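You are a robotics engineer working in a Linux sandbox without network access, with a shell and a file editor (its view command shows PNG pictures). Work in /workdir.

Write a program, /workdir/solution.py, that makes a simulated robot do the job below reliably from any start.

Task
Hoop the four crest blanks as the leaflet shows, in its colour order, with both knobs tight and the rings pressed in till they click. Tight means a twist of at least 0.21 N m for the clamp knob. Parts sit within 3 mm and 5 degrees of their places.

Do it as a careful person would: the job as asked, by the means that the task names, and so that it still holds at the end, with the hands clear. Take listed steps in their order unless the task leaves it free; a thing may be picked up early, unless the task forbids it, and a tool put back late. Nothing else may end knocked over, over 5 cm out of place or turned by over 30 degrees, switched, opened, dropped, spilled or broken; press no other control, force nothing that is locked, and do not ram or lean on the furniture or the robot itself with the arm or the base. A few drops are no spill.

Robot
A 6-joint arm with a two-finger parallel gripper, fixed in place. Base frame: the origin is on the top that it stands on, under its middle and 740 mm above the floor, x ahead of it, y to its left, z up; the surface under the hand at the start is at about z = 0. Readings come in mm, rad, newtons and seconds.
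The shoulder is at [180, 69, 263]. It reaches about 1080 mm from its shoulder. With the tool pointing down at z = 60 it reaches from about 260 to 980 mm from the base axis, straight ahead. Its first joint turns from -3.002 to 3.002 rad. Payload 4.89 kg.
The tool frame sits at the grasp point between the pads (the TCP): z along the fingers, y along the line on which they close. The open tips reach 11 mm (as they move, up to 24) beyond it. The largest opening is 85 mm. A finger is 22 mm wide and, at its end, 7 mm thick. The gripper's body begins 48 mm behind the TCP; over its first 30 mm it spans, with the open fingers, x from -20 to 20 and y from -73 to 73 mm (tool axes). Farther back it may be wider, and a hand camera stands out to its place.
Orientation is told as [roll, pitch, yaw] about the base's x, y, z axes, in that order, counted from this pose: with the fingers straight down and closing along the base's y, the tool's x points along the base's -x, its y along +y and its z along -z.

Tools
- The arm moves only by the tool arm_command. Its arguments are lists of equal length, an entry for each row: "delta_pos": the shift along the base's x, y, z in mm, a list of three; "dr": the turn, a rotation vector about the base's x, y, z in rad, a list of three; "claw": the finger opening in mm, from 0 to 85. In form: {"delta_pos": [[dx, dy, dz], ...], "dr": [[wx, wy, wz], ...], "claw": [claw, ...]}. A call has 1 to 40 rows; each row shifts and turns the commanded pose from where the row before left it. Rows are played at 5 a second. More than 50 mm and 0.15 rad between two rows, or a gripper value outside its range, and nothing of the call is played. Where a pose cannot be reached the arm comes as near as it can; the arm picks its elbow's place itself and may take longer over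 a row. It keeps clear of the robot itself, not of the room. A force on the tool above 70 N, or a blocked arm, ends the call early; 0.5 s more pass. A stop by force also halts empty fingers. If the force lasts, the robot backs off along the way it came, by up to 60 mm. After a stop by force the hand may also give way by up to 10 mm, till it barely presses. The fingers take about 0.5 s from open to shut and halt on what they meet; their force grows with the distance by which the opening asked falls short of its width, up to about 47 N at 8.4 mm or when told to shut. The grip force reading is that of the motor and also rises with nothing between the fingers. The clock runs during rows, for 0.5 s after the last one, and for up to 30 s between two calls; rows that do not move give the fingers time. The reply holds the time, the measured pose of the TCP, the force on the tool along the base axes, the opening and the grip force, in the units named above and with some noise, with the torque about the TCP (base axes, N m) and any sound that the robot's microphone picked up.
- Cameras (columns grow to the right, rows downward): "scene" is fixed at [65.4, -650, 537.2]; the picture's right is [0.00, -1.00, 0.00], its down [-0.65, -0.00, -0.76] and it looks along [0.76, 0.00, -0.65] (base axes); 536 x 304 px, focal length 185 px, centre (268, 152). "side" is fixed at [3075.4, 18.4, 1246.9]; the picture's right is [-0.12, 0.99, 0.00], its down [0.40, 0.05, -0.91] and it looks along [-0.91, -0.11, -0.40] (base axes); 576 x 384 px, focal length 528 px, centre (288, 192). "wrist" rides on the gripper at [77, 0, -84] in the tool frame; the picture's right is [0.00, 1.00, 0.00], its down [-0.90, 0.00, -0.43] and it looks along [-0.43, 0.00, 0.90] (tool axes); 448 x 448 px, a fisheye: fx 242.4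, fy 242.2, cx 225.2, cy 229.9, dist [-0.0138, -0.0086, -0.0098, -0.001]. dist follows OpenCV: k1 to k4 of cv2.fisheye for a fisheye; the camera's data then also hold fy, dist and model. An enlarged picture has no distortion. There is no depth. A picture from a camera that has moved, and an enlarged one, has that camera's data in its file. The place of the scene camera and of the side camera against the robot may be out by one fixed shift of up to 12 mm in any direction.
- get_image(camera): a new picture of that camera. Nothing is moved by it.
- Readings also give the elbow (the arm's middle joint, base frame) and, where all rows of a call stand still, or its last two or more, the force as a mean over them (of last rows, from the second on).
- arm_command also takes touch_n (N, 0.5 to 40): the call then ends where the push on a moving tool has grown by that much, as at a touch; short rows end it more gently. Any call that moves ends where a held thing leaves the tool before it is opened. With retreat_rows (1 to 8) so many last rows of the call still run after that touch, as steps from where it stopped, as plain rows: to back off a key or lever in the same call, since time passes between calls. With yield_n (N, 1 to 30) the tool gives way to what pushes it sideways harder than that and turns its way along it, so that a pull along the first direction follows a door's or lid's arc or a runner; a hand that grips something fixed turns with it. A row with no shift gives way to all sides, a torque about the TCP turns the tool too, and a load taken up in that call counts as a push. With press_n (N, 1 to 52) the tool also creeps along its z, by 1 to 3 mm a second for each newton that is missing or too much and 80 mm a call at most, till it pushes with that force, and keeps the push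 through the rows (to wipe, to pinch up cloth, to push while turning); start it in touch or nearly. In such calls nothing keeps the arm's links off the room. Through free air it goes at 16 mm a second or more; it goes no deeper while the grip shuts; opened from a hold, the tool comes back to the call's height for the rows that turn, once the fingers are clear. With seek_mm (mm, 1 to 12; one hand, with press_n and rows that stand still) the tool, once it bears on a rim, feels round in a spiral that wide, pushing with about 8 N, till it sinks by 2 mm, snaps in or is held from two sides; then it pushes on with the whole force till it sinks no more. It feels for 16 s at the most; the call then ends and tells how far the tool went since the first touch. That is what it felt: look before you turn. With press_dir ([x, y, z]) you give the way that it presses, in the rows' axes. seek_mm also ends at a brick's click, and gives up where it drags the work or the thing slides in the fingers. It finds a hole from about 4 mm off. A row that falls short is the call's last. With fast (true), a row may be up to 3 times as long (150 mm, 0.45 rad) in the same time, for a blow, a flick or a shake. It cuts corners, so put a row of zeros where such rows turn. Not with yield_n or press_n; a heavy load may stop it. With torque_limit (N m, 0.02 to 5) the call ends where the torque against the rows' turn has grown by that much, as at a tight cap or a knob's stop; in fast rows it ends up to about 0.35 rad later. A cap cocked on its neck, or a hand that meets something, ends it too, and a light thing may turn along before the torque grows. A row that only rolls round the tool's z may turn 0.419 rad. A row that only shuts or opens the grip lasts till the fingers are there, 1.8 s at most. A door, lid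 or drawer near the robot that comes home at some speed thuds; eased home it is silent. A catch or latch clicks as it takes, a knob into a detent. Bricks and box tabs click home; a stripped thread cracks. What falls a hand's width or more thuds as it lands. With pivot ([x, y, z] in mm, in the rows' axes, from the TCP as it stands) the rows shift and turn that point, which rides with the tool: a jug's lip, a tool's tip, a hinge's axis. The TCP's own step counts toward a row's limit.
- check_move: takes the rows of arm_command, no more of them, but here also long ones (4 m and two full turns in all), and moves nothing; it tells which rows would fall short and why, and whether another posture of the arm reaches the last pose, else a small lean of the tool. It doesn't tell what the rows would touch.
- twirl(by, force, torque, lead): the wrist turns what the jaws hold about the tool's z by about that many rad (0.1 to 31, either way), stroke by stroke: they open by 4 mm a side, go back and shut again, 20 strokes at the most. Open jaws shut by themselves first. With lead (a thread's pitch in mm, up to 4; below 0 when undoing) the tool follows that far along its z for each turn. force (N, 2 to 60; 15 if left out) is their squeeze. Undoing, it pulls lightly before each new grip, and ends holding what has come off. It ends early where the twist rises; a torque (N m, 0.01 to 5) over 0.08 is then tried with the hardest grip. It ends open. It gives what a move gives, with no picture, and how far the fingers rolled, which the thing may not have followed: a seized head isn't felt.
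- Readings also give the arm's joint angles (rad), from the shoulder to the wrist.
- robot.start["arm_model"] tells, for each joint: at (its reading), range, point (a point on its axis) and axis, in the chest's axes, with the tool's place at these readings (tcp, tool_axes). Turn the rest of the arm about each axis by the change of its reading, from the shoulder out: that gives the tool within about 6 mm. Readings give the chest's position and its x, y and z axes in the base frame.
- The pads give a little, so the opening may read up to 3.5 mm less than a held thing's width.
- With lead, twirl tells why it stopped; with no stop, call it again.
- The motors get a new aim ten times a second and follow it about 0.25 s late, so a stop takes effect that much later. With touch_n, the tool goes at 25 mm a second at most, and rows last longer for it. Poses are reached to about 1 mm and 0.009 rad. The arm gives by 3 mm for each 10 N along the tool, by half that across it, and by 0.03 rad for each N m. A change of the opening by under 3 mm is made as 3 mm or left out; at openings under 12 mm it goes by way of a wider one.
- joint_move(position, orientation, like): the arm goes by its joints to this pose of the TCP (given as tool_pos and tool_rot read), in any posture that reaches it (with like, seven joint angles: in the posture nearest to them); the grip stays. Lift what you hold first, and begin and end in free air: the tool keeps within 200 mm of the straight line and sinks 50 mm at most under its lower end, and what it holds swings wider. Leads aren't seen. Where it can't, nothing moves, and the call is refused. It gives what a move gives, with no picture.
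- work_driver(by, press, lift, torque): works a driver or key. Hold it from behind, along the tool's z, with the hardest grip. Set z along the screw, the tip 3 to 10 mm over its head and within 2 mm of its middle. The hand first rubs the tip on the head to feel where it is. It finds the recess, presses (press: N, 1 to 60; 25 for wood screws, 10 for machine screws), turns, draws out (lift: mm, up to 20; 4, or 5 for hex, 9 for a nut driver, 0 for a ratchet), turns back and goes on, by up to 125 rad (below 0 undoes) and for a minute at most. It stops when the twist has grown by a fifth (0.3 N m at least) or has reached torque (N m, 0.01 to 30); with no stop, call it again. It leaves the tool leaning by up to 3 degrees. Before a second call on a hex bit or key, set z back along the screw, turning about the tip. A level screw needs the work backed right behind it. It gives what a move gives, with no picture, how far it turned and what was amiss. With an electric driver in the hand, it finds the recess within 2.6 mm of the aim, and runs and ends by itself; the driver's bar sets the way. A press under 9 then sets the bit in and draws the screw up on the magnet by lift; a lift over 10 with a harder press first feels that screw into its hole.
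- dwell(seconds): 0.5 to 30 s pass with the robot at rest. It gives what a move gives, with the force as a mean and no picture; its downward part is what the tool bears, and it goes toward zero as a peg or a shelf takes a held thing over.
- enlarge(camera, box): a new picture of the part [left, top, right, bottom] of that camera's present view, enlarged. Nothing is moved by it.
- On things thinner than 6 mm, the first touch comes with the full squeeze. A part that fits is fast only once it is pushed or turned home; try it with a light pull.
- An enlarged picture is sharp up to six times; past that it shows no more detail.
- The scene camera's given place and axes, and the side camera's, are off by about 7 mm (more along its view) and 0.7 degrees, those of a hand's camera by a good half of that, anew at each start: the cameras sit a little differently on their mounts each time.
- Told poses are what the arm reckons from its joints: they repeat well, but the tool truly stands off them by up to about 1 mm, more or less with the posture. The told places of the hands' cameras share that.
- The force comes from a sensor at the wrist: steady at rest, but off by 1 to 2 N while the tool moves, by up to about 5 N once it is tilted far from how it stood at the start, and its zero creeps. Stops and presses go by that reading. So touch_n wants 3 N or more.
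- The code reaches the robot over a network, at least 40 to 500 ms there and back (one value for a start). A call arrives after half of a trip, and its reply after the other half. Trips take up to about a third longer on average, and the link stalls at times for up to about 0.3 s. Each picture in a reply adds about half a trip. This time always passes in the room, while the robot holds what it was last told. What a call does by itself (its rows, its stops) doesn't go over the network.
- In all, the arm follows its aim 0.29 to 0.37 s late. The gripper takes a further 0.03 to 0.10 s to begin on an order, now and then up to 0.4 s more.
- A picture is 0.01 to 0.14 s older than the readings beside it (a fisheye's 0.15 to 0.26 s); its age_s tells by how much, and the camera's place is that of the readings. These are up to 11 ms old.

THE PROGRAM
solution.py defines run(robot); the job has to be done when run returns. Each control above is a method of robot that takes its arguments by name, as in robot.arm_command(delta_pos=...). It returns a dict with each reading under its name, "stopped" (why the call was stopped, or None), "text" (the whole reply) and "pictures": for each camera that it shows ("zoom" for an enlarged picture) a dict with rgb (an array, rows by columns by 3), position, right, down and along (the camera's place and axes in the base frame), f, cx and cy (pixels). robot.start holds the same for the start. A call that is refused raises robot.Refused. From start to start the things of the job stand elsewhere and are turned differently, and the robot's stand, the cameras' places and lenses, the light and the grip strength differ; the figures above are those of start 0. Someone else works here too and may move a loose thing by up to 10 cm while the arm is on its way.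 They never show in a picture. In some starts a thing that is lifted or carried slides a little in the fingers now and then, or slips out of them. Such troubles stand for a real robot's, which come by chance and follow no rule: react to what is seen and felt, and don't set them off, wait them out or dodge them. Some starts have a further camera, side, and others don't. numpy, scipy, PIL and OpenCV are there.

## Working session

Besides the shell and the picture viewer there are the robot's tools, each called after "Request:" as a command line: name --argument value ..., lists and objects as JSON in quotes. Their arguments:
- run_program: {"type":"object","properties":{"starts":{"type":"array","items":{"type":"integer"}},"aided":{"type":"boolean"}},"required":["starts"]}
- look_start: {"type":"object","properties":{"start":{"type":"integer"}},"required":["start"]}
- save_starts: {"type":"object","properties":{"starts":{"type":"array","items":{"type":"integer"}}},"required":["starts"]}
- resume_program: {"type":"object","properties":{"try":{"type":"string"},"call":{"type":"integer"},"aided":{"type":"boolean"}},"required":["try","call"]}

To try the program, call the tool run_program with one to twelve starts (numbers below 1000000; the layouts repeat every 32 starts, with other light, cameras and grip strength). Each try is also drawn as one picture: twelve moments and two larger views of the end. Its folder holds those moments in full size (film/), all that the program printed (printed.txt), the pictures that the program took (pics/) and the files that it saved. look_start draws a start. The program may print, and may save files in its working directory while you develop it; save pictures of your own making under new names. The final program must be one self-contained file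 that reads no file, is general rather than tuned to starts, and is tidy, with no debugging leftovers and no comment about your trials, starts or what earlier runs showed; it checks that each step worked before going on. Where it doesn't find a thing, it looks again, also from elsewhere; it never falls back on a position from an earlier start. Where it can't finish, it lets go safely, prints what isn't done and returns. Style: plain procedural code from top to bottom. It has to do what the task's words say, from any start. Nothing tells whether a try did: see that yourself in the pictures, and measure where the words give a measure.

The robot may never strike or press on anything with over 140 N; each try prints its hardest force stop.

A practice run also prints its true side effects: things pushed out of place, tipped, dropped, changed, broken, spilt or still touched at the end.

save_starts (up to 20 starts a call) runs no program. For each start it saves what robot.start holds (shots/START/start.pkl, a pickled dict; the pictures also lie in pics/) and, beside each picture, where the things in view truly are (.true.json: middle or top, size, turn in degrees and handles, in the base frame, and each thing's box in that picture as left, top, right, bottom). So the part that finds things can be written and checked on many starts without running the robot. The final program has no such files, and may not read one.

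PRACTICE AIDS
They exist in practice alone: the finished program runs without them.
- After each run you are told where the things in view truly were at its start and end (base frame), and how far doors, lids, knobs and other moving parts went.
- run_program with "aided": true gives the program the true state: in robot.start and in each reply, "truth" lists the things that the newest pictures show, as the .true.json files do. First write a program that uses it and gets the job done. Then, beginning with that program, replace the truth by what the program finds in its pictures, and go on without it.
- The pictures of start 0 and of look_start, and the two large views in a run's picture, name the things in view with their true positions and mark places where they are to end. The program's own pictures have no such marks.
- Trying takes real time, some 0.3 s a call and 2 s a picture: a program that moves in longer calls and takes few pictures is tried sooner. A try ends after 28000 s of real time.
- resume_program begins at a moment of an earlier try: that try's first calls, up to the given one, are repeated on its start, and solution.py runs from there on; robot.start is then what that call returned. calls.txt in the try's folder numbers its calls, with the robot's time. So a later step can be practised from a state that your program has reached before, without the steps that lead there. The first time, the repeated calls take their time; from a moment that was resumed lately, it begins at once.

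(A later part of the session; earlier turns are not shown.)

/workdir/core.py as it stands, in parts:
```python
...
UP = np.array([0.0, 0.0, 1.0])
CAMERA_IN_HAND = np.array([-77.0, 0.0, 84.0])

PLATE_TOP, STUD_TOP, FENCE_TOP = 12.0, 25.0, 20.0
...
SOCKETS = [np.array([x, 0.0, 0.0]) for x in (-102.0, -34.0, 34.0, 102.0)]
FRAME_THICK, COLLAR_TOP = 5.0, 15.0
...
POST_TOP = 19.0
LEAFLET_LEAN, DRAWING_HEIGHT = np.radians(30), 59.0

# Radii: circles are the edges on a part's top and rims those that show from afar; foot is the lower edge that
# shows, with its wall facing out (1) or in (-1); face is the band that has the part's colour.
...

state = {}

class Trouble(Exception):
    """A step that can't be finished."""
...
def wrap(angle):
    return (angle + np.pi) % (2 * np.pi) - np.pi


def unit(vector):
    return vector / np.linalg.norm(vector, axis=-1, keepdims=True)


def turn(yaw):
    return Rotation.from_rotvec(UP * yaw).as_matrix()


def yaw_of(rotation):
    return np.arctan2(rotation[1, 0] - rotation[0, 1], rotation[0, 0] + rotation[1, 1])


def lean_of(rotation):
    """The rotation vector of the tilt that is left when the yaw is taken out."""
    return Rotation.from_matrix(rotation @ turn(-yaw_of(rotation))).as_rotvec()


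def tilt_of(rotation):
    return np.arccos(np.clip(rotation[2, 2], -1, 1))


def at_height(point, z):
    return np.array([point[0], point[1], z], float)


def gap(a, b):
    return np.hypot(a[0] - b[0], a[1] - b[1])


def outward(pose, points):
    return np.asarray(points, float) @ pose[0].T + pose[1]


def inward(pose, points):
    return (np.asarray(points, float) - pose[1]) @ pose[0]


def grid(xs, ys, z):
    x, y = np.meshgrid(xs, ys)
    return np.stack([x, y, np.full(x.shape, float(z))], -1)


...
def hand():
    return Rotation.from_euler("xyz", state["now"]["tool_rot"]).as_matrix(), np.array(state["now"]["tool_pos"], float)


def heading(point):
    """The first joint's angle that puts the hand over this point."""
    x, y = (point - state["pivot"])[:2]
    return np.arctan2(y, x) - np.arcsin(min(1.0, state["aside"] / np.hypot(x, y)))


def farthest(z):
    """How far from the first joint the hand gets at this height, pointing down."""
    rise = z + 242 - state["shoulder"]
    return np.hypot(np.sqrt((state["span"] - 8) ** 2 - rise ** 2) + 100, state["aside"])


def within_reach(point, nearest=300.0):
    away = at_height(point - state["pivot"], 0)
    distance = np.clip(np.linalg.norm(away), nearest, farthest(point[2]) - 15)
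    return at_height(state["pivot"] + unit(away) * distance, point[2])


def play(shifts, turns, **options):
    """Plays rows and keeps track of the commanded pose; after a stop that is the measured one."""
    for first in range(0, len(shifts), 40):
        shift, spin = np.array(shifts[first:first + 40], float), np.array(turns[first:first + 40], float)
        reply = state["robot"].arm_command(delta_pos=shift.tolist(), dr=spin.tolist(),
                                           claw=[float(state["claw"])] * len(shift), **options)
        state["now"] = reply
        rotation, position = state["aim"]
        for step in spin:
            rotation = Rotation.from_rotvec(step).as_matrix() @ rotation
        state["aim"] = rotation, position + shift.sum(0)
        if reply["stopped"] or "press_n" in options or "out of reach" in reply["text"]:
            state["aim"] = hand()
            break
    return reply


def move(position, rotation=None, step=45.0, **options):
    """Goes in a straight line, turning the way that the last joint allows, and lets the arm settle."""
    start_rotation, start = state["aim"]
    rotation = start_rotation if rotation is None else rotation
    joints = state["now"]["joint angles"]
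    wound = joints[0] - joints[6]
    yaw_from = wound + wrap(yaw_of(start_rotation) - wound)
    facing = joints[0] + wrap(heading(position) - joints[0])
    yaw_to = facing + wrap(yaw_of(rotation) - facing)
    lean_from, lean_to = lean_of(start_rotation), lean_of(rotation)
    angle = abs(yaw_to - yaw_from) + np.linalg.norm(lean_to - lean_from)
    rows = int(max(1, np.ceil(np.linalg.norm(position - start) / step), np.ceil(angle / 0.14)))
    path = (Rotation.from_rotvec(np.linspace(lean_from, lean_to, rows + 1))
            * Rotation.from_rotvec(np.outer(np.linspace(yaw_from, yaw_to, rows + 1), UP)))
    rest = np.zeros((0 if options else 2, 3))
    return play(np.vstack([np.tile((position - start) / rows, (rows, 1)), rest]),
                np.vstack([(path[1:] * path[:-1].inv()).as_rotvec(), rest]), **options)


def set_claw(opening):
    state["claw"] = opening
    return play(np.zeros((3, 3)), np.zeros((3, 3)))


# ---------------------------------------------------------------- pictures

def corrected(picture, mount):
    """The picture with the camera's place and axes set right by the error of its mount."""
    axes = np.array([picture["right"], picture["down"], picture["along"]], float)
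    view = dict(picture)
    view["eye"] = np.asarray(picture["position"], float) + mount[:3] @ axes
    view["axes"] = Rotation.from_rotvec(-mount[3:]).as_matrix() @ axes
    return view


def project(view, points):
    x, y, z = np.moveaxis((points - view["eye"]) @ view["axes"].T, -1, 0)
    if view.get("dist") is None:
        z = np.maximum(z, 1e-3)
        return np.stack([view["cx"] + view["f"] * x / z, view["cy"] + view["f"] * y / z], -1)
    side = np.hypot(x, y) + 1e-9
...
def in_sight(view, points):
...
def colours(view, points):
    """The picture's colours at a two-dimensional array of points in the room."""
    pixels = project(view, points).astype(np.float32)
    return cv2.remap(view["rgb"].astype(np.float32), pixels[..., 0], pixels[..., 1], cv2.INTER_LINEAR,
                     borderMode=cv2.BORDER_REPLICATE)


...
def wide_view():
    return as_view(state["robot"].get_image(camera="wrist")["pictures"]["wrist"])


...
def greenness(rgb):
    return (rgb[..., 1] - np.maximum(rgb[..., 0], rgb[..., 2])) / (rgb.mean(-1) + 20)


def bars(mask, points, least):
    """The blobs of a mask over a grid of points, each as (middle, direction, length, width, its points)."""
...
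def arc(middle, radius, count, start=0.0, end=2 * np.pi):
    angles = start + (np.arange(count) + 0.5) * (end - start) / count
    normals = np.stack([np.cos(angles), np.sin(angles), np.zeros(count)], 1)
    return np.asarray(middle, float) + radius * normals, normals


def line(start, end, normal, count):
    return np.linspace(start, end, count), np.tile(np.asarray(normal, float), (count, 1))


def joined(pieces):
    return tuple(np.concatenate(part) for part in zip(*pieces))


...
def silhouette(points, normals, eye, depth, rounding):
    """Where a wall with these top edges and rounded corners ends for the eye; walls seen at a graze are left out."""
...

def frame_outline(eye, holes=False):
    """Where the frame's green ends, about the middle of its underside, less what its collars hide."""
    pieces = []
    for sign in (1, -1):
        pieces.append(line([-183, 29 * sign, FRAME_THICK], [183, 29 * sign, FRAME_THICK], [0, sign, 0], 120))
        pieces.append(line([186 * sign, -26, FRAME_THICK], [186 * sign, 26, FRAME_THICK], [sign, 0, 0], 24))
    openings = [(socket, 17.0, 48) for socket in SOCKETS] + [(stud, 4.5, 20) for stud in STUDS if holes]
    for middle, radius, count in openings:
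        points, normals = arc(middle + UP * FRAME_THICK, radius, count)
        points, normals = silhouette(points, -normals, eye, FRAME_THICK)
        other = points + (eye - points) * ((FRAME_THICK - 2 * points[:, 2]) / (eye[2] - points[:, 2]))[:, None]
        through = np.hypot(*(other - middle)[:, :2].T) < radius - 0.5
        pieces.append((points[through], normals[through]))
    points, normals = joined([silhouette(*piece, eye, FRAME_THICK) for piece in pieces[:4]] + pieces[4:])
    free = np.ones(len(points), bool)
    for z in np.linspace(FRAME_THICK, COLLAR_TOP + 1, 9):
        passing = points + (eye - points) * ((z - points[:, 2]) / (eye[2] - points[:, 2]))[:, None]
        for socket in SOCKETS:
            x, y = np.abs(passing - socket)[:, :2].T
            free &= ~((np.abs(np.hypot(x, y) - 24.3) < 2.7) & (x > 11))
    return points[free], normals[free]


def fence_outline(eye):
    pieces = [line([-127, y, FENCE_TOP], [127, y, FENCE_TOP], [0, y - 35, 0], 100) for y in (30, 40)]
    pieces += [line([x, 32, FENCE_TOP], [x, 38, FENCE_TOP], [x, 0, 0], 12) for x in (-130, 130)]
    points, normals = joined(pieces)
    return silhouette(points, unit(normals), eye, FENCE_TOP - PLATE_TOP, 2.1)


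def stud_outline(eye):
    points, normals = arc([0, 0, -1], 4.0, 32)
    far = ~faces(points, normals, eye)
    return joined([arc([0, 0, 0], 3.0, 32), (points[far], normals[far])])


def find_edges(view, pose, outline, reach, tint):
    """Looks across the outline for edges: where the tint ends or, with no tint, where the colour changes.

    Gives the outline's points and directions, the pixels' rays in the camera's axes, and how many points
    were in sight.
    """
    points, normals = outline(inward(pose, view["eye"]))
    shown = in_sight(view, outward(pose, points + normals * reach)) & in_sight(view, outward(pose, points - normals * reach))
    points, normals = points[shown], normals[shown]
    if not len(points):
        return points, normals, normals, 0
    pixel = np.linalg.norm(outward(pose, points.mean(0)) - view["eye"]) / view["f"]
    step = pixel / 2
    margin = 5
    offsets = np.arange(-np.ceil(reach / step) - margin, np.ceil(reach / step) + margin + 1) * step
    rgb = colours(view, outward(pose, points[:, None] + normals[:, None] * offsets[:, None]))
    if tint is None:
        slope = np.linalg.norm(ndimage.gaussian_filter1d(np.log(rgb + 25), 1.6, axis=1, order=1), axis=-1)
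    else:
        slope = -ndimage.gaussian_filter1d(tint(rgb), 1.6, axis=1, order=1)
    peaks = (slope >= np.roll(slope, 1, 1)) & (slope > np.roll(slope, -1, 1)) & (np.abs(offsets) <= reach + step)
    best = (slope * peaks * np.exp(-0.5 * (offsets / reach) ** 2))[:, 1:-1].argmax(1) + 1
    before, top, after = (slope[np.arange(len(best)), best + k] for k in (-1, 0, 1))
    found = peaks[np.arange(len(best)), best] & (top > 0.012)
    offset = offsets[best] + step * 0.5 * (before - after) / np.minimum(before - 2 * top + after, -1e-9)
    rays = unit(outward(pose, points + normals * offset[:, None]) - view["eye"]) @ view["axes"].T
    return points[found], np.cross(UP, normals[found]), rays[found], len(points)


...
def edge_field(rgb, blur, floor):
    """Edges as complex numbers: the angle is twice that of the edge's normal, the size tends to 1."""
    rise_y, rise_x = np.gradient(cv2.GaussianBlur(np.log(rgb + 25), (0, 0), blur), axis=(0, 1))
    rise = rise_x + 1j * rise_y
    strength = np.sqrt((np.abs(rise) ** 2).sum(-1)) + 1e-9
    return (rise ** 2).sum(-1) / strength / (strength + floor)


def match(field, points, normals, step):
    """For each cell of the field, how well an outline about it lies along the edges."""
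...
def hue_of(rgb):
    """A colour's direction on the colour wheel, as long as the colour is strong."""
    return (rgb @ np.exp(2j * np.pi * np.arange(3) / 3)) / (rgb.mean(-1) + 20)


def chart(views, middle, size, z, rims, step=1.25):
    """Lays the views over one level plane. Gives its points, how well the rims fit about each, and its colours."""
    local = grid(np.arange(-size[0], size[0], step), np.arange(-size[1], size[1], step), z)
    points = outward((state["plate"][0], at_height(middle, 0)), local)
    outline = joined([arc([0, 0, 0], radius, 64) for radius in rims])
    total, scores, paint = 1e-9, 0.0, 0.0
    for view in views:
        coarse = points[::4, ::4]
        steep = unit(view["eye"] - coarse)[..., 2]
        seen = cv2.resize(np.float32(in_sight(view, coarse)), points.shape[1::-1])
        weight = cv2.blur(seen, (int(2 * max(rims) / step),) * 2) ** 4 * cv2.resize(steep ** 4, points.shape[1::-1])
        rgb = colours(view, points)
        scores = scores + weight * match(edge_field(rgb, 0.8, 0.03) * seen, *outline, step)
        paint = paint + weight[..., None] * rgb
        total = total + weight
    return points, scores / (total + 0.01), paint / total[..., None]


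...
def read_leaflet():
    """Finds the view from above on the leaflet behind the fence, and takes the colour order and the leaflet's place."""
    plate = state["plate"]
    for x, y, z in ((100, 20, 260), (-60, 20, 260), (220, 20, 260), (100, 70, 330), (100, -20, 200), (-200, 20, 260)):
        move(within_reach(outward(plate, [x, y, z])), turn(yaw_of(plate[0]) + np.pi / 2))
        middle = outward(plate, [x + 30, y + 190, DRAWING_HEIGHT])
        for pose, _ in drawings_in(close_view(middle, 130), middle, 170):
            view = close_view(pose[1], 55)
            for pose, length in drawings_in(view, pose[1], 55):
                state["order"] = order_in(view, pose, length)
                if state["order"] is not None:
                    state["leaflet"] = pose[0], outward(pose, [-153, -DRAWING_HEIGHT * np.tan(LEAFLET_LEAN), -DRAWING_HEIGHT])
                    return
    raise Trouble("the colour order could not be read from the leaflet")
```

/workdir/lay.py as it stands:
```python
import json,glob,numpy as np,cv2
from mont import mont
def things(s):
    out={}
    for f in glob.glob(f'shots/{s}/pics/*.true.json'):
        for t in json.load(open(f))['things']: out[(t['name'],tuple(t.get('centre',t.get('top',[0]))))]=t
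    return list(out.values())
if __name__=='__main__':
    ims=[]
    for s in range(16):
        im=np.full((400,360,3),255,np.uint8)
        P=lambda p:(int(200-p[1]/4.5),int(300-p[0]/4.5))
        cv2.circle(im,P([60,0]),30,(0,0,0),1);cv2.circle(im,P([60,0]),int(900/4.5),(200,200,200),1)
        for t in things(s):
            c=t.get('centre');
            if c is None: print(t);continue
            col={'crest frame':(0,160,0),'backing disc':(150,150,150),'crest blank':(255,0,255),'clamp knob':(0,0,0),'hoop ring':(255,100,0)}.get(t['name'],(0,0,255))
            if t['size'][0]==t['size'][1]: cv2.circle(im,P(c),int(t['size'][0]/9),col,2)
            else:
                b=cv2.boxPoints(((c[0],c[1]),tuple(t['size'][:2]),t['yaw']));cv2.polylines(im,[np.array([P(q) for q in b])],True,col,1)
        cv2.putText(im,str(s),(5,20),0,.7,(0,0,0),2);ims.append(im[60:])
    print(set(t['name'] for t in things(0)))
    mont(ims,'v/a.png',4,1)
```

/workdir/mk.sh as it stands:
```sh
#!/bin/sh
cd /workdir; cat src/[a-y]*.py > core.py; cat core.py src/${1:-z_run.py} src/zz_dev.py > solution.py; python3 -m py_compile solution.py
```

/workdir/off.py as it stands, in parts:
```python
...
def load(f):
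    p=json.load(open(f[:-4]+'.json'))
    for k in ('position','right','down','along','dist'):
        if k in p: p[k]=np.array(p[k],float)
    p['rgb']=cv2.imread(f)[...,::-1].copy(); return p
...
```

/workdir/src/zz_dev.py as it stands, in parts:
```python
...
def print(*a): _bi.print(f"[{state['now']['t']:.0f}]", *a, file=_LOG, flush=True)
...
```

```bash
cd /workdir
grep -h "^fine" runs/00[4-8]*/log.txt | cut -c1-150 | head -20; grep -h "^rel" runs/008*/log.txt | cut -c1-230 | head -24; awk '/arm_c/' runs/011_start7/calls.log | cut -c1-140 | head -14
```

```text
fine 3 [ 508.7 -179.3   52.4] 1.685 t=7.9 tool_pos=[508.5, -180.0, 52.7] tool_rot=[0.002, -0.004, 1.679] ft_force=[0.4, 0.4, -0.5] ft_torque=[-0.03, 0
fine 3 [ 499.4 -275.    57.7] 1.571 t=20.1 tool_pos=[499.3, -275.4, 57.1] tool_rot=[-0.005, -0.002, 1.574] ft_force=[0.1, -0.5, -1.7] ft_torque=[0.07,
fine 0 [ 570.4 -340.2   29. ] 0 t=30.5 tool_pos=[570.6, -340.0, 32.9] tool_rot=[0.0, -0.002, 0.0] ft_force=[-2.8, 1.4, 11.1] ft_torque=[0.27, 0.16, 0.
fine 3 [ 667.4 -263.    57. ] 0 t=39.9 tool_pos=[667.7, -262.5, 58.2] tool_rot=[-0.002, 0.0, 0.0] ft_force=[-0.3, 6.7, 12.0] ft_torque=[0.5, 0.0, -0.0
fine 3 [ 192.  -277.    39.7] 0 t=144.0 tool_pos=[646.9, -270.2, 103.9] tool_rot=[-0.007, -0.007, 2.578] ft_force=[0.6, 0.1, -0.5] ft_torque=[0.0, 0.0
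fine 3 [ 533.2 -275.5   49.5] 0 t=152.0 tool_pos=[642.2, -272.6, 142.5] tool_rot=[-0.016, -0.004, 2.569] ft_force=[0.0, 0.2, -0.1] ft_torque=[-0.03, -
fine 3 [ 840.4 -213.9   39.7] 0 t=163.7 tool_pos=[642.2, -275.9, 167.9] tool_rot=[-0.031, -0.004, 2.559] ft_force=[0.0, 0.5, -0.3] ft_torque=[-0.06, 0
fine 3 [ 533.2 -275.5   49.5] 0 t=171.7 tool_pos=[638.2, -278.6, 206.7] tool_rot=[-0.04, 0.0, 2.55] ft_force=[0.3, 0.3, -0.3] ft_torque=[-0.02, 0.06, 
fine 3 [ 403.3 -396.    27.1] 0 t=183.3 tool_pos=[626.5, -287.9, 228.5] tool_rot=[-0.056, -0.002, 2.519] ft_force=[0.5, -0.6, -0.4] ft_torque=[0.12, 0
fine 3 [ 533.2 -275.5   56.1] 0 t=191.4 tool_pos=[622.4, -290.6, 265.3] tool_rot=[-0.072, -0.004, 2.501] ft_force=[0.3, -1.0, -0.2] ft_torque=[0.16, 0
fine 3 [ 192.  -277.    39.7] 0 t=205.2 tool_pos=[192.3, -275.9, 39.7] tool_rot=[-0.002, -0.002, -0.004] ft_force=[0.2, 0.0, -0.1] ft_torque=[0.03, 0.
fine 3 [ 533.2 -275.5   49.5] 0 t=215.1 tool_pos=[532.9, -275.7, 48.8] tool_rot=[-0.004, -0.004, 0.002] ft_force=[0.5, 0.3, 0.2] ft_torque=[-0.04, 0.0
fine 1 [ 840.4 -213.9   39.7] 0 t=225.8 tool_pos=[840.5, -213.7, 39.1] tool_rot=[0.002, 0.0, 0.003] ft_force=[0.5, 0.6, -0.1] ft_torque=[-0.07, 0.07, 
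fine 3 [ 533.2 -275.5   49.5] 0 t=235.1 tool_pos=[533.1, -275.2, 48.5] tool_rot=[0.005, 0.005, 0.003] ft_force=[0.5, 0.2, 0.3] ft_torque=[-0.03, 0.07,
fine 3 [ 403.3 -396.    27.1] 0 t=246.8 tool_pos=[402.4, -395.9, 27.2] tool_rot=[0.005, 0.0, 0.004] ft_force=[-0.1, 0.1, -0.1] ft_torque=[0.02, 0.0, 0
fine 3 [ 533.2 -275.5   56.1] 0 t=256.6 tool_pos=[532.6, -274.8, 56.3] tool_rot=[-0.003, -0.006, -0.005] ft_force=[0.3, 0.2, -0.3] ft_torque=[0.01, 0.
rel [0, 0, 50] {} t=197.0 tool_pos=[667.6, -262.0, 101.5] tool_rot=[-0.012, 0.01, -0.005] ft_force=[0.2, 0.6, -0.3] ft_torque=[-0.08, 0.04, -0.01] width=46.1 finger_force=0.1 stopped=None | 
rel [0, 0, 40] {} t=208.4 tool_pos=[192.4, -276.3, 80.0] tool_rot=[-0.002, -0.001, 0.004] ft_force=[-0.1, -0.3, -0.8] ft_torque=[0.04, 0.01, -0.01] width=44.2 finger_force=17.9 stopped=None | 
rel [0, 0, -12] {'touch_n': 3} t=217.8 tool_pos=[532.8, -275.7, 38.7] tool_rot=[-0.004, -0.004, 0.002] ft_force=[0.3, 0.1, 0.8] ft_torque=[0.01, 0.07, 0.01] width=44.2 finger_force=17.6 stopped=stopped in row 8: the force on the t
rel [0, 0, 40] {} t=221.0 tool_pos=[532.7, -275.7, 78.9] tool_rot=[-0.004, -0.004, 0.002] ft_force=[0.5, -0.3, -0.2] ft_torque=[0.05, 0.08, -0.02] width=50.9 finger_force=0.0 stopped=None | 
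rel [0, 0, 40] {} t=228.9 tool_pos=[840.5, -213.6, 79.5] tool_rot=[0.002, 0.0, 0.003] ft_force=[-0.2, 0.3, -0.1] ft_torque=[-0.02, -0.03, -0.02] width=43.5 finger_force=11.4 stopped=None | 
rel [0, 0, -12] {'touch_n': 3} t=237.9 tool_pos=[533.3, -275.6, 39.6] tool_rot=[0.003, 0.005, 0.003] ft_force=[-0.2, -0.2, 0.9] ft_torque=[0.01, -0.05, 0.0] width=43.5 finger_force=18.0 stopped=stopped in row 8: the force on the t
rel [0, 0, 40] {} t=240.8 tool_pos=[533.4, -275.9, 79.5] tool_rot=[0.003, 0.005, 0.003] ft_force=[0.2, 0.6, -0.6] ft_torque=[-0.07, 0.03, -0.01] width=49.6 finger_force=0.1 stopped=None | 
rel [0, 0, 40] {} t=249.9 tool_pos=[402.4, -396.0, 67.1] tool_rot=[0.005, 0.0, 0.004] ft_force=[-0.2, 0.0, -0.9] ft_torque=[0.01, -0.03, -0.01] width=52.5 finger_force=48.3 stopped=None | 
rel [0, 0, -10] {'touch_n': 4} t=258.9 tool_pos=[532.0, -275.0, 51.1] tool_rot=[-0.003, -0.004, -0.007] ft_force=[0.1, 0.3, 0.5] ft_torque=[0.02, 0.13, 0.01] width=52.5 finger_force=48.0 stopped=stopped in row 7: the force on the 
rel [0, 0, 0] {'press_n': 8} t=260.9 tool_pos=[532.1, -275.1, 50.9] tool_rot=[-0.002, -0.003, -0.005] ft_force=[-1.0, 1.3, 8.3] ft_torque=[0.09, 0.22, 0.01] width=52.5 finger_force=47.8 stopped=None | mean force: [-0.93, 1.09, 6.7
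rel [0, 0, 0] {'press_n': 15} t=262.7 tool_pos=[532.1, -275.2, 50.8] tool_rot=[-0.002, -0.003, -0.005] ft_force=[-2.8, 2.5, 13.5] ft_torque=[0.13, 0.16, 0.01] width=52.5 finger_force=47.7 stopped=None | mean force: [-2.59, 2.53, 1
rel [0, 0, 0] {'press_n': 22} t=264.5 tool_pos=[532.0, -274.9, 49.5] tool_rot=[0.0, -0.003, -0.005] ft_force=[-7.1, 6.5, 21.9] ft_torque=[0.15, 0.12, 0.01] width=52.5 finger_force=48.1 stopped=None | mean force: [-5.95, 5.34, 20.0
rel [0, 0, 0] {'press_n': 30} t=266.3 tool_pos=[532.7, -275.0, 46.9] tool_rot=[-0.002, -0.007, -0.003] ft_force=[-5.5, 4.7, 26.2] ft_torque=[0.18, 0.09, 0.08] width=51.8 finger_force=48.5 stopped=None | mean force: [-7.02, 6.53, 2
rel [0, 0, 0] {'press_n': 40} t=268.1 tool_pos=[533.8, -275.1, 38.7] tool_rot=[0.0, -0.009, -0.002] ft_force=[-5.8, 7.8, 34.6] ft_torque=[0.38, 0.09, 0.13] width=51.5 finger_force=43.9 stopped=None | mean force: [-4.4, 6.41, 29.5]
rel [0, 0, 0] {'press_n': 50} t=269.9 tool_pos=[534.1, -274.9, 37.8] tool_rot=[0.004, -0.01, 0.0] ft_force=[-7.1, 8.9, 49.6] ft_torque=[0.55, 0.17, 0.15] width=51.8 finger_force=46.4 stopped=None | mean force: [-6.85, 8.37, 46.99]
1 1.8 arm_c  [0.0, 0.0, 122.6] 85.0 > [518.2, 49.8, 400.1] [0.0, 0.0, 0.0] F [-0.85, 0.39, 0.56] Tz 0.0 w 85.3 0.0 
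2 3.4 arm_c  [0.0, 0.0, 0.0] 85.0 > [518.2, 49.8, 400.0] [0.0, 0.0, -0.188] F [0.02, 0.04, -0.35] Tz -0.01 w 85.3 0.1 
4 7.8 arm_c  [-28.4, -247.8, -230.0] 85.0 > [489.4, -198.9, 169.9] [0.003, -0.003, 1.504] F [-0.01, -0.32, 0.7] Tz 0.02 w 85.3 0.1 
8 12.2 arm_c  [42.1, -44.7, -0.0] 85.0 > [531.6, -243.6, 169.9] [0.004, 0.002, 0.005] F [-0.34, 0.37, 0.45] Tz 0.01 w 85.3 0.0 
12 16.7 arm_c  [-46.1, -45.2, 0.0] 85.0 > [485.8, -289.0, 169.8] [0.003, -0.002, -1.595] F [0.26, 0.09, -0.13] Tz 0.01 w 85.3 0.0 
16 20.9 arm_c  [-43.9, 42.9, 0.0] 85.0 > [441.6, -246.4, 169.6] [0.002, -0.002, -3.094] F [-0.05, -0.25, 0.21] Tz 0.01 w 85.3 0.1 
20 24.0 arm_c  [174.9, 2.8, -100.0] 85.0 > [616.9, -242.9, 69.9] [0.0, -0.004, -2.934] F [0.32, -0.22, 0.32] Tz 0.01 w 85.3 0.1 
22 27.7 arm_c  [0.0, 0.0, 0.0] 85.0 > [616.5, -243.7, 69.7] [0.002, -0.002, -1.437] F [-0.34, -0.13, 0.47] Tz 0.03 w 85.3 0.1 
24 31.7 arm_c  [0.0, 0.0, 0.0] 85.0 > [616.4, -243.6, 70.1] [0.003, -0.003, 0.162] F [-0.15, 0.04, 0.42] Tz 0.02 w 85.3 0.0 
26 35.4 arm_c  [0.0, 0.0, 0.0] 85.0 > [616.7, -243.8, 70.0] [0.004, -0.004, 1.663] F [-0.33, 0.03, 0.31] Tz 0.03 w 85.3 0.1 
28 38.1 arm_c  [-260.0, -1.4, 0.0] 85.0 > [356.7, -244.5, 70.0] [-0.002, -0.005, 1.255] F [-0.22, 0.08, 0.59] Tz 0.01 w 85.3 0.1 
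30 41.8 arm_c  [0.0, 0.0, 0.0] 85.0 > [356.8, -244.7, 69.9] [0.0, 0.0, -0.243] F [0.09, -0.07, 0.2] Tz 0.0 w 85.3 0.1 
32 45.8 arm_c  [0.0, 0.0, 0.0] 85.0 > [356.9, -244.9, 69.8] [-0.002, -0.002, -1.845] F [-0.01, 0.07, 0.47] Tz 0.01 w 85.3 0.2 
34 49.6 arm_c  [0.0, 0.0, 0.0] 85.0 > [356.9, -245.0, 69.6] [-0.003, -0.002, 2.943] F [0.09, 0.2, 0.37] Tz 0.0 w 85.3 0.0 
```

```bash
cd /workdir && cat > src/z_dev1.py <<'E'


def run(robot):
    state.update(robot=robot, now=robot.start, claw=85.0, mount=np.zeros(6))
    state["aim"] = hand()
    state.update(pivot=np.array([60.,0,0]),aside=134.04,span=817.,shoulder=263.1)
    move(np.array([500.,100,100]),turn(0.3))
    for name,d,w,n,o in (('x',[.25,0,0],[0,0,0],10,{}),('y',[0,.25,0],[0,0,0],8,{}),('pitch',[0,0,0],[0,.002,0],8,{}),('yaw',[0,0,0],[0,0,.002],8,{}),('x touch',[.25,0,0],[0,0,0],8,dict(touch_n=4)),('x yield',[.25,0,0],[0,0,0],8,dict(yield_n=5)),('z',[0,0,-2.3],[0,0,0],8,{})):
        for i in range(n):
            r=play([d],[w],**o)
            print(name,state['aim'][1],r['tool_pos'],np.array(r['tool_rot'])*1000,r['joint angles'])
E
./mk.sh z_dev1.py
```

```text
(no output)
```

Request:
resume_program --try "011_start14" --call 3

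```text
start 14: the program ran to its end; ended at 68 s after 59 calls; force stops 0; side effects: none; picture: runs/013_start14/film.png
truly, at the start (base frame, mm): crest frame middle [556.0, 257.0, 20.0], turned -143.0 degrees; backing disc middle [494.0, -128.0, 20.0], turned 58.0 degrees; crest blank middle [750.0, 484.0, 21.0], turned 41.0 degrees; backing disc middle [431.0, -88.0, 20.0], turned 58.0 degrees; crest blank middle [850.0, 372.0, 21.0], turned 41.0 degrees; backing disc middle [368.0, -48.0, 20.0], turned 58.0 degrees; crest blank middle [701.0, 540.0, 21.0], turned 41.0 degrees; backing disc middle [304.0, -8.0, 20.0], turned 58.0 degrees; crest blank middle [800.0, 428.0, 21.0], turned 41.0 degrees; clamp knob middle [656.0, 44.0, 11.0], turned 138.0 degrees; clamp knob middle [952.0, 409.0, 11.0], turned -122.0 degrees; hoop ring middle [580.0, 11.0, 7.0], turned -63.0 degrees; hoop ring middle [750.0, 1.0, 7.0], turned -7.0 degrees; hoop ring middle [721.0, 115.0, 7.0], turned -122.0 degrees; hoop ring middle [760.0, 199.0, 7.0], turned -140.0 degrees; backing board middle [399.0, -68.0, 10.0], turned 58.0 degrees
truly, at the end (base frame, mm): crest frame middle [556.0, 257.0, 20.0], turned -143.0 degrees; backing disc middle [494.0, -128.0, 20.0], turned 58.0 degrees; crest blank middle [750.0, 484.0, 21.0], turned 41.0 degrees; backing disc middle [431.0, -88.0, 20.0], turned 58.0 degrees; crest blank middle [850.0, 372.0, 21.0], turned 41.0 degrees; backing disc middle [368.0, -48.0, 20.0], turned 58.0 degrees; crest blank middle [701.0, 540.0, 21.0], turned 41.0 degrees; backing disc middle [304.0, -8.0, 20.0], turned 58.0 degrees; crest blank middle [800.0, 428.0, 21.0], turned 41.0 degrees; clamp knob middle [656.0, 44.0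, 11.0], turned 138.0 degrees; clamp knob middle [952.0, 409.0, 11.0], turned -122.0 degrees; hoop ring middle [580.0, 11.0, 7.0], turned -63.0 degrees; hoop ring middle [750.0, 1.0, 7.0], turned -7.0 degrees; hoop ring middle [721.0, 115.0, 7.0], turned -122.0 degrees; hoop ring middle [760.0, 199.0, 7.0], turned -140.0 degrees; frame rest middle [539.0, 223.0, 6.0], turned 38.0 degrees
```

```bash
cd /workdir && cut -c1-150 $(ls -d runs/* | tail -1)/log.txt | cut -d' ' -f2- | sed 's/\] \[[-0-9., ]*\]$/]/'
```

```text
x [500.25 100.   100.  ] [500.7, 99.7, 100.1] [  0.   0. 297.]
x [500.5 100.  100. ] [500.7, 99.7, 100.1] [  0.   0. 297.]
x [500.75 100.   100.  ] [500.7, 99.7, 100.1] [  0.   0. 297.]
x [501. 100. 100.] [501.8, 99.7, 100.2] [  0.   2. 297.]
x [501.25 100.   100.  ] [501.8, 99.7, 100.2] [  0.   0. 297.]
x [501.5 100.  100. ] [501.8, 99.7, 100.2] [  0.   0. 297.]
x [501.75 100.   100.  ] [501.8, 99.7, 100.2] [  0.   0. 297.]
x [502. 100. 100.] [501.8, 99.7, 100.2] [  0.   0. 297.]
x [502.25 100.   100.  ] [502.7, 100.0, 100.0] [  0.   0. 297.]
x [502.5 100.  100. ] [502.7, 100.0, 100.0] [  0.   0. 297.]
y [502.5  100.25 100.  ] [502.7, 100.0, 99.9] [  0.   0. 297.]
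y [502.5 100.5 100. ] [502.7, 100.0, 99.9] [  0.   0. 297.]
y [502.5  100.75 100.  ] [502.7, 100.0, 99.9] [  0.   0. 297.]
y [502.5 101.  100. ] [502.7, 101.1, 100.0] [  0.   0. 297.]
y [502.5  101.25 100.  ] [502.7, 101.1, 100.0] [  0.   0. 297.]
y [502.5 101.5 100. ] [502.7, 101.1, 100.0] [  0.   0. 297.]
y [502.5  101.75 100.  ] [502.7, 101.1, 100.0] [  0.   0. 297.]
y [502.5 102.  100. ] [502.7, 101.1, 100.0] [  0.   0. 297.]
pitch [502.5 102.  100. ] [502.7, 101.1, 100.0] [  0.   0. 297.]
pitch [502.5 102.  100. ] [502.7, 101.1, 100.0] [  0.   0. 297.]
pitch [502.5 102.  100. ] [502.7, 101.1, 100.0] [  0.   0. 297.]
pitch [502.5 102.  100. ] [502.8, 101.1, 100.0] [  2.   9. 297.]
pitch [502.5 102.  100. ] [502.8, 101.1, 100.0] [  2.   9. 297.]
pitch [502.5 102.  100. ] [502.8, 101.1, 100.0] [  2.   9. 297.]
pitch [502.5 102.  100. ] [502.8, 101.1, 100.0] [  2.   9. 297.]
pitch [502.5 102.  100. ] [502.8, 101.1, 100.0] [  2.   9. 297.]
yaw [502.5 102.  100. ] [502.8, 101.1, 100.0] [  2.   9. 297.]
yaw [502.5 102.  100. ] [503.0, 101.0, 100.0] [  4.  18. 306.]
yaw [502.5 102.  100. ] [502.9, 101.1, 100.0] [  4.  18. 306.]
yaw [502.5 102.  100. ] [502.9, 101.1, 100.0] [  4.  18. 306.]
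yaw [502.5 102.  100. ] [502.9, 101.1, 100.0] [  4.  18. 306.]
yaw [502.5 102.  100. ] [502.9, 101.1, 100.0] [  4.  18. 306.]
yaw [502.5 102.  100. ] [502.9, 101.1, 100.0] [  3.  17. 314.]
yaw [502.5 102.  100. ] [502.9, 101.1, 100.0] [  3.  17. 314.]
x touch [502.75 102.   100.  ] [502.9, 101.1, 100.0] [  3.  17. 314.]
x touch [503. 102. 100.] [502.9, 101.1, 100.0] [  3.  17. 314.]
x touch [503.25 102.   100.  ] [502.9, 101.1, 100.0] [  3.  17. 314.]
x touch [503.5 102.  100. ] [503.8, 101.1, 100.0] [  3.  17. 314.]
x touch [503.75 102.   100.  ] [503.8, 101.1, 99.9] [  3.  17. 314.]
x touch [504. 102. 100.] [503.8, 101.1, 99.9] [  3.  17. 314.]
x touch [504.25 102.   100.  ] [503.8, 101.1, 99.9] [  3.  17. 314.]
x touch [504.5 102.  100. ] [503.8, 101.1, 99.9] [  3.  17. 314.]
x yield [504.75 102.   100.  ] [504.9, 101.4, 99.8] [  3.  17. 314.]
x yield [505. 102. 100.] [504.9, 101.4, 99.8] [  3.  17. 314.]
x yield [505.25 102.   100.  ] [504.9, 101.4, 99.8] [  3.  17. 314.]
x yield [505.5 102.  100. ] [504.9, 101.4, 99.8] [  3.  17. 314.]
x yield [505.75 102.   100.  ] [504.9, 101.4, 99.8] [  3.  17. 314.]
x yield [506. 102. 100.] [506.0, 101.3, 100.1] [  3.  17. 314.]
x yield [506.25 102.   100.  ] [506.0, 101.3, 100.1] [  3.  17. 314.]
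x yield [506.5 102.  100. ] [506.0, 101.3, 100.1] [  3.  17. 314.]
z [506.5 102.   97.7] [505.8, 101.3, 97.7] [  3.  17. 314.]
z [506.5 102.   95.4] [505.9, 101.3, 95.6] [  3.  17. 314.]
z [506.5 102.   93.1] [506.2, 101.2, 92.5] [  3.  17. 314.]
z [506.5 102.   90.8] [506.1, 101.2, 90.7] [  3.  17. 314.]
z [506.5 102.   88.5] [506.0, 101.3, 88.7] [  3.  17. 314.]
z [506.5 102.   86.2] [505.9, 101.2, 86.4] [  3.  17. 314.]
z [506.5 102.   83.9] [506.1, 101.4, 84.3] [  3.  17. 314.]
z [506.5 102.   81.6] [506.0, 101.5, 81.3] [  3.  17. 314.]
```

```bash
cd /workdir
python3 - <<'E'
s=open('src/a_head.py').read()
i=s.index('# Radii:');j=s.index('state = {}')
s=s[:i]+'''# Round parts. rests: the heights that one may lie at, the usual one first. Radii: circles are the edges on its top
# and rims those that show from afar; foot is the lower edge that shows, with its wall facing out (1) or in (-1);
# face is the band that has its colour. hold: how far under its top it is held, and how far up the fingers.
PARTS = {
    "knob": {"width": 31.5, "height": 22.0, "rests": (0.0, PLATE_TOP), "circles": (4.35, 15.0), "rims": (15.3,),
             "foot": (15.7, 1), "face": (6, 13), "hold": (6.0, 7.0), "claw": 20.0},
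    "backing": {"width": 44.0, "height": 2.0, "rests": (POST_TOP, 0.0, 10.0), "circles": (22.0,), "rims": (22.0,),
                "foot": (22.0, 1), "face": (0, 17), "hold": (1.0, 3.5), "claw": 40.0},
    "blank": {"width": 44.0, "height": 3.0, "rests": (POST_TOP, 0.0, 10.0), "circles": (19.5, 21.9), "rims": (22.0,),
              "foot": (21.9, 1), "face": (0, 17), "hold": (1.5, 4.0), "claw": 40.0},
    "ring": {"width": 52.0, "height": 15.0, "rests": (0.0, PLATE_TOP), "circles": (18.2,), "rims": (18.2, 25.0),
             "foot": (18.3, -1), "face": (19.5, 23.5), "hold": (4.0, 4.0), "claw": 44.0},
}

'''+s[j:]
s=s.replace("CAMERA_IN_HAND = np.array([-77.0, 0.0, 84.0])\n","WRIST_LENGTH, WRIST_NEAREST = 242.0, 293.0\nCLEAR_HEIGHT = 45.0\n")
open('src/a_head.py','w').write(s)

s=open('src/b_geom.py').read()
i=s.index('def lean_of');j=s.index('def tilt_of')
s=s[:i]+'''def lean_of(rotation):
    """The rotation vector, in the turned axes, of the tilt that is left when the yaw is taken out."""
    return Rotation.from_matrix(turn(-yaw_of(rotation)) @ rotation).as_rotvec()


def leaning(yaw, angle):
    """A hand's rotation with the fingers pointing forward by this angle, and closing level."""
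    return turn(yaw) @ Rotation.from_rotvec([0, -angle, 0]).as_matrix()


'''+s[j:]
s=s.replace('''def grid(''','''def relative(pose, other):
    """The other pose in this one's axes."""
    return pose[0].T @ other[0], inward(pose, other[1])


def carried(pose, other):
    """The pose in the room of one that is given in this one's axes."""
    return pose[0] @ other[0], outward(pose, other[1])


def grid(''')
open('src/b_geom.py','w').write(s)

s=open('src/c_move.py').read()
s=s.replace("rise = z + 242 - ","rise = z + WRIST_LENGTH - ").replace("def within_reach(point, nearest=300.0):","def within_reach(point):").replace("np.linalg.norm(away), nearest,","np.linalg.norm(away), WRIST_NEAREST + 10,")
s=s.replace('''def play(''','''def reachable(position, rotation):
    wrist = position + WRIST_LENGTH * rotation[:, 2]
    most = farthest(wrist[2] - WRIST_LENGTH) - 100 * (1 - rotation[2, 2]) - 6
    return WRIST_NEAREST < gap(wrist, state["pivot"]) < most and abs(wrap(yaw_of(rotation) - heading(wrist))) < 2.65


def play(''')
i=s.index('def move(')
s=s[:i]+'''def move(position, rotation=None, step=45.0, **options):
    """Goes round the base to the pose, turning the way that the last joint allows, and lets the arm settle."""
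    start_rotation, start = state["aim"]
    rotation = start_rotation if rotation is None else rotation
    joints = state["now"]["joint angles"]
    wound = joints[0] - joints[6]
    yaw_from = wound + wrap(yaw_of(start_rotation) - wound)
    facing = joints[0] + wrap(heading(position + WRIST_LENGTH * rotation[:, 2]) - joints[0])
    yaw_to = facing + wrap(yaw_of(rotation) - facing)
    lean_from, lean_to = lean_of(start_rotation), lean_of(rotation)
    a, b = (complex(*(point - state["pivot"])[:2]) for point in (start, position))
    length = np.linalg.norm([abs(b) - abs(a), np.angle(b / a) * max(abs(a), abs(b)), position[2] - start[2]])
    angle = abs(yaw_to - yaw_from) + np.linalg.norm(lean_to - lean_from)
    rows = int(max(1, np.ceil(length / step), np.ceil(angle / 0.14)))
    round_base = np.linspace(abs(a), abs(b), rows + 1) * np.exp(1j * (np.angle(a) + np.linspace(0, np.angle(b / a), rows + 1)))
    places = np.stack([round_base.real, round_base.imag, np.linspace(start[2], position[2], rows + 1)], 1)
    turns = (Rotation.from_rotvec(np.outer(np.linspace(yaw_from, yaw_to, rows + 1), UP))
             * Rotation.from_rotvec(np.linspace(lean_from, lean_to, rows + 1)))
    rest = np.zeros((0 if options else 2, 3))
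    reply = play(np.vstack([np.diff(places, axis=0), rest]),
                 np.vstack([(turns[1:] * turns[:-1].inv()).as_rotvec(), rest]), **options)
    if reply["stopped"] and not options:
        raise Trouble(reply["stopped"])
    return reply


def go(position, rotation=None):
    """A move that has to arrive."""
    for _ in range(2):
        move(position, rotation)
        if np.linalg.norm(hand()[1] - position) < 3:
            return
    raise Trouble("the hand did not get to " + str(np.round(position)))


def settle(position, rotation):
    """Goes to the pose as closely as the arm's steps of a millimetre allow."""
    go(position, rotation)
    for _ in range(2):
        short = (position - hand()[1]) * [1, 1, 0]
        if np.abs(short).max() < 0.6:
            return
        move(state["aim"][1] + np.round(short))


def feel_down(z, step, force):
    """Lowers the hand to this height at most. Tells whether it touched something."""
    stopped = move(at_height(state["aim"][1], z), step=step, touch_n=force)["stopped"]
    if stopped and "force" not in stopped:
        raise Trouble(stopped)
    return bool(stopped)


def rise(z):
    if state["aim"][1][2] < z - 0.5:
        move(at_height(state["aim"][1], z))


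def clear_level():
    """The height of the TCP at which the hand and what it holds pass over everything on the table."""
    if state["held"] is None:
        return CLEAR_HEIGHT + 30
    return CLEAR_HEIGHT + state["held"]["below"]


def travel(position, rotation):
    """Goes over the things on the table to a pose above them; near the leaflet, only straight in and out."""
    rise(clear_level())
    plate = state["plate"]
    start, end = inward(plate, state["aim"][1]), inward(plate, position)
    if gap(start, end) > 30 or abs(wrap(yaw_of(rotation) - yaw_of(state["aim"][0]))) > 0.3:
        if start[1] > 70:
            move(within_reach(outward(plate, [start[0], 50, start[2]])))
        if end[1] > 70:
            move(within_reach(outward(plate, [end[0], 50, end[2]])), rotation)
    go(position, rotation)


def set_claw(opening):
    state["claw"] = opening
    return play(np.zeros((3, 3)), np.zeros((3, 3)))
'''
open('src/c_move.py','w').write(s)

s=open('src/d2_fit.py').read()
i=s.index('def frame_outline');j=s.index('def fence_outline')
s=s[:i]+'''def frame_outline(eye):
    """Where the frame's green ends, about the middle of its underside, less what its collars hide."""
    pieces = []
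    for sign in (1, -1):
        pieces.append(line([-183, 29 * sign, FRAME_THICK], [183, 29 * sign, FRAME_THICK], [0, sign, 0], 120))
        pieces.append(line([186 * sign, -26, FRAME_THICK], [186 * sign, 26, FRAME_THICK], [sign, 0, 0], 24))
    pieces = [silhouette(*piece, eye, FRAME_THICK, state.get("rho", 0.0)) for piece in pieces]
    for socket in SOCKETS:
        points, normals = arc(socket + UP * FRAME_THICK, 17.0, 60)
        pieces.append(silhouette(points, -normals, eye, FRAME_THICK, 0.0))
    points, normals = joined(pieces)
    free = np.ones(len(points), bool)
    for z in np.linspace(FRAME_THICK, COLLAR_TOP + 1, 9):
        passing = points + (eye - points) * ((z - points[:, 2]) / (eye[2] - points[:, 2]))[:, None]
        for socket in SOCKETS:
            x, y = np.abs(passing - socket)[:, :2].T
            free &= ~((np.abs(np.hypot(x, y) - 24.3) < 2.7) & (x > 11))
    return points[free], normals[free]


'''+s[j:]
i=s.index('def stud_outline');j=s.index('def find_edges')
s=s[:i]+s[j:]
open('src/d2_fit.py','w').write(s)

s=open('src/g_leaflet.py').read()
s=s.replace("middle, 170):","middle, 230):")
open('src/g_leaflet.py','w').write(s)
E
cat > src/f_parts.py <<'E'


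# ---------------------------------------------------------------- finding the parts

def hue_of(rgb):
    """A colour's direction on the colour wheel, as long as the colour is strong."""
    return (rgb @ np.exp(2j * np.pi * np.arange(3) / 3)) / (rgb.mean(-1) + 20)


def chart(views, z, rims, step=1.25):
    """Lays the views over one level plane. Gives its points, how well the rims fit about each, and its colours."""
    points = outward(state["plate"], grid(np.arange(-620, 620, step), np.arange(-400, 400, step), z))
    outline = joined([arc([0, 0, 0], radius, 64) for radius in rims])
    total, scores, paint = 1e-9, 0.0, 0.0
    for view in views:
        coarse = points[::4, ::4]
        steep = cv2.resize(unit(view["eye"] - coarse)[..., 2], points.shape[1::-1])
        seen = cv2.resize(np.float32(in_sight(view, coarse)), points.shape[1::-1])
        weight = (cv2.blur(seen, (int(2 * max(rims) / step),) * 2) * steep) ** 4 * seen
        rgb = colours(view, points)
        scores = scores + weight * match(edge_field(rgb, 0.8, 0.03) * seen, *outline, step)
        paint = paint + weight[..., None] * rgb
        total = total + weight
    return points, scores / (total + 0.01), paint / total[..., None] / state["white"]


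def looks_like(kind, distances, paint):
    """The colour of a part's face, from the colours at these distances from its middle; None if it is no such part."""
    inner, outer = PARTS[kind]["face"]
    colour = np.median(paint[(distances >= inner) & (distances < outer)], 0)
    hue, bright = hue_of(colour), colour.mean()
    if kind == "blank":
        fits = abs(hue) > 0.22 and np.abs(np.angle(hue / state["order"])).min() < 0.35
    elif kind == "backing":
        fits = abs(hue) < 0.15 and np.percentile(paint[distances < outer].mean(-1), 10) > 170
    elif kind == "ring":
        fits = abs(hue) < 0.15 and bright > 90
    else:
        fits = abs(hue) < 0.15 and paint[distances < 3].mean(-1).min() < 0.65 * bright
    return colour if fits else None


def leaflet_room(points):
    """How far these points are from the leaflet; below zero under its slope."""
    x, y, z = np.moveaxis(inward(state["leaflet"], points), -1, 0)
    return np.maximum(np.abs(x) - 212, z * np.sin(LEAFLET_LEAN) - y * np.cos(LEAFLET_LEAN))


def sightings(views, kind):
    """Where parts of this kind seem to lie in the views, the likeliest first."""
    part, found = PARTS[kind], []
    for rest in part["rests"]:
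        points, scores, paint = chart(views, rest + part["height"], part["rims"])
        for cell in map(tuple, np.argwhere((scores == ndimage.maximum_filter(scores, 17)) & (scores > 0.33))):
            near = tuple(slice(max(0, i - 24), i + 25) for i in cell)
            colour = looks_like(kind, np.linalg.norm(points[near] - points[cell], axis=-1), paint[near])
            if colour is not None and leaflet_room(points[cell]) > 10 and gap(points[cell], state["pivot"]) > 170:
                found.append({"kind": kind, "top": points[cell], "colour": colour,
                              "score": scores[cell] + 0.05 * (rest == part["rests"][0])})
    found.sort(key=lambda sighting: -sighting["score"])
    return [sighting for index, sighting in enumerate(found)
            if all(gap(sighting["top"], other["top"]) > 25 for other in found[:index])]


def look_over_table():
    """Wide pictures of the whole work place, each time from other stations."""
    plate = state["plate"]
    shift = np.array([(0, 0, 0), (70, 30, -30), (-70, -30, 30), (0, 60, 0)][state["looks"] % 4])
    state["looks"] += 1
    near_end = np.sign(inward(plate, state["pivot"])[0])
    views = []
    state["claw"] = 85.0
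    rise(200)
    for x, y, facing in ((-170, 0, -1), (170, 0, -1), (290, -10, 1), (0, -10, 1), (-290, -10, 1)):
        move(within_reach(outward(plate, [x * near_end, y, 260] + shift)), turn(yaw_of(plate[0]) + facing * np.pi / 2))
        views.append(wide_view())
    return views


def take_stock(views):
    """Notes the loose parts, the frame, and whatever else stands in a finger's way."""
    state["loose"] = [sighting for kind in PARTS for sighting in sightings(views, kind)]
    points, _, paint = chart(views, 12, (10,), 2.0)
    state["clutter"] = points[np.abs(hue_of(paint)) > 0.25][:, :2]
    state["frame"] = None
    for middle, along, length, width, _ in bars(greenness(paint) > 0.12, points, 2000):
        if 345 < length < 405 and 45 < width < 90:
            state["frame"] = turn(np.arctan2(along[1], along[0])), middle
    for kind in PARTS:  #DEV
        print("stock", kind, *[f"{s['top'].round()}{s['score']:.2f}" for s in state["loose"] if s["kind"] == kind])  #DEV
    print("stock frame", state["frame"] and state["frame"][1])  #DEV


def table_colour(views):
    """The light's colour cast, from the grey table before the plate."""
    points = outward(state["plate"], grid(np.arange(-300, 300, 5), np.arange(-220, -50, 5), 0))
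    rgb = np.concatenate([colours(view, points)[in_sight(view, points)] for view in views]) + 1
    return np.clip(np.median(rgb / rgb.mean(-1, keepdims=True), 0), 0.85, 1.15)
E
./mk.sh z_dev1.py; cat > t6.py <<'E'
from core import *
import pickle,time,sys
from lay import things
np.set_printoptions(suppress=True,precision=2,linewidth=200)
N={'ring':'hoop ring','knob':'clamp knob','blank':'crest blank','backing':'backing disc'}
for s in sys.argv[1:]:
    d=pickle.load(open(f'{s}/dump.pkl','rb'));state.update(d['state'])
    views=[v for v in d['views'][-5:] if v.get('dist') is not None]
    state['white']=table_colour(views);state['order']=np.exp(1j*np.array([0,-2.3,.8,-1.5]));state['leaflet']=(state['plate'][0],outward(state['plate'],[0,230,0]))
    T=things(int(s.split('start')[1])%32)
    for kind in PARTS:
        t=time.time();f=sightings(views,kind);o=[]
        for x in f[:12]:
            p=x['top'];n=[x for x in T if gap(x['centre'],p)<12 and 'board' not in x['name']]
            o.append(('*' if n and n[0]['name']==N[kind] else (n[0]['name'][-4:] if n else '-'))+f"{x['score']:.2f}:{p[2]:.0f}")
        print(s[9:],kind,*o)
E
python3 t6.py runs/009_start[0-6] runs/010_start*
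```

```text
start0 knob *0.63:22 *0.62:22
start0 backing *0.81:21 *0.81:21 *0.80:21 *0.76:21
start0 blank *0.76:22 *0.69:22 *0.60:22 *0.60:22
start0 ring *0.78:15 *0.75:15 *0.75:15 *0.75:15 lank0.57:15 disc0.53:27 disc0.53:27 disc0.52:15 disc0.52:27 knob0.48:15 knob0.41:15
start1 knob *0.66:22 *0.61:22
start1 backing *0.81:21 *0.78:21 *0.77:21 *0.75:21
start1 blank *0.77:22 *0.71:22 *0.67:22 *0.61:13
start1 ring *0.79:15 *0.75:15 *0.73:15 *0.67:15 lank0.63:15 disc0.57:15 disc0.55:15 disc0.52:15 knob0.47:15 knob0.40:15
start2 knob *0.80:22 *0.67:22
start2 backing *0.76:21 *0.76:21 *0.71:21 *0.70:12
start2 blank *0.75:22 *0.70:22 *0.62:22 *0.58:22
start2 ring *0.77:15 *0.73:15 *0.68:15 *0.62:15 lank0.56:15 disc0.53:15 disc0.52:15 disc0.52:15 disc0.50:15 knob0.47:15 knob0.40:15
start3 knob *0.50:34 *0.45:22
start3 backing *0.67:21 *0.66:21 *0.63:21 *0.55:21
start3 blank *0.74:22 *0.70:22 *0.64:13 -0.59:13
start3 ring *0.71:27 *0.67:15 *0.60:15 *0.59:15 lank0.56:15 disc0.45:27 disc0.45:27 disc0.44:15 -0.42:15 -0.41:15 knob0.40:15
start4 knob *0.76:22 *0.73:22
start4 backing *0.84:21 *0.84:21 *0.84:21 *0.83:21
start4 blank *0.83:22 *0.81:22 *0.75:22 *0.69:22
start4 ring *0.88:15 *0.84:15 *0.75:15 *0.74:15 lank0.60:15 disc0.57:15 disc0.56:15 disc0.55:15 disc0.53:15 knob0.48:15 knob0.46:15
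start5 knob *0.64:22 *0.53:22
start5 backing *0.85:12 *0.84:12 *0.84:12 *0.83:12
start5 blank *0.78:13 *0.77:13 *0.74:13 *0.67:13
start5 ring *0.63:15 *0.62:15 *0.60:15 lank0.58:15 disc0.56:15 *0.54:15 disc0.54:15 disc0.54:15 disc0.54:15 knob0.43:15 knob0.40:15
start6 knob *0.69:22 *0.61:22
start6 backing *0.75:21 *0.72:21 *0.68:21 *0.67:21
start6 blank *0.81:22 *0.79:22 *0.74:22 *0.69:22
start6 ring *0.79:15 *0.78:15 *0.74:15 *0.73:15 lank0.60:15 disc0.53:15 knob0.51:15 disc0.51:15 disc0.50:15 disc0.48:27 knob0.45:15
start14 knob *0.68:22 *0.63:22
start14 backing *0.69:21 *0.65:21 *0.65:21 *0.63:21
start14 blank *0.74:22 *0.70:22 *0.59:22 -0.53:22
start14 ring *0.77:15 *0.72:15 *0.72:15 *0.67:15 lank0.58:27 disc0.48:27 knob0.48:15 knob0.46:15 disc0.46:27 disc0.45:27 disc0.44:27
start3 knob *0.64:22 *0.60:22
start3 backing *0.76:21 *0.73:21 *0.72:21 *0.70:21
start3 blank *0.81:22 *0.79:22 *0.70:22 *0.68:22
start3 ring *0.73:15 *0.72:15 *0.65:15 *0.63:15 lank0.57:15 disc0.51:27 disc0.51:27 disc0.50:15 disc0.49:27 knob0.47:15 knob0.46:15 -0.37:27
start7 knob *0.68:22 *0.62:22
start7 backing *0.70:21 *0.70:21 *0.67:21 *0.63:21
start7 blank *0.77:22 *0.75:22 *0.70:22 *0.68:22
start7 ring *0.72:15 *0.71:15 *0.70:15 *0.64:15 lank0.57:15 disc0.53:27 disc0.50:27 disc0.50:27 disc0.48:27 knob0.47:15 knob0.43:15
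start9 knob *0.69:34 *0.60:34
start9 backing *0.70:21 *0.69:21 *0.64:21 *0.58:21
start9 blank *0.71:22 *0.66:22 *0.65:22 *0.61:22
start9 ring *0.79:27 *0.76:27 *0.74:15 *0.69:27 disc0.50:27 disc0.49:27 disc0.48:27 knob0.47:15 disc0.47:27 knob0.44:15
```

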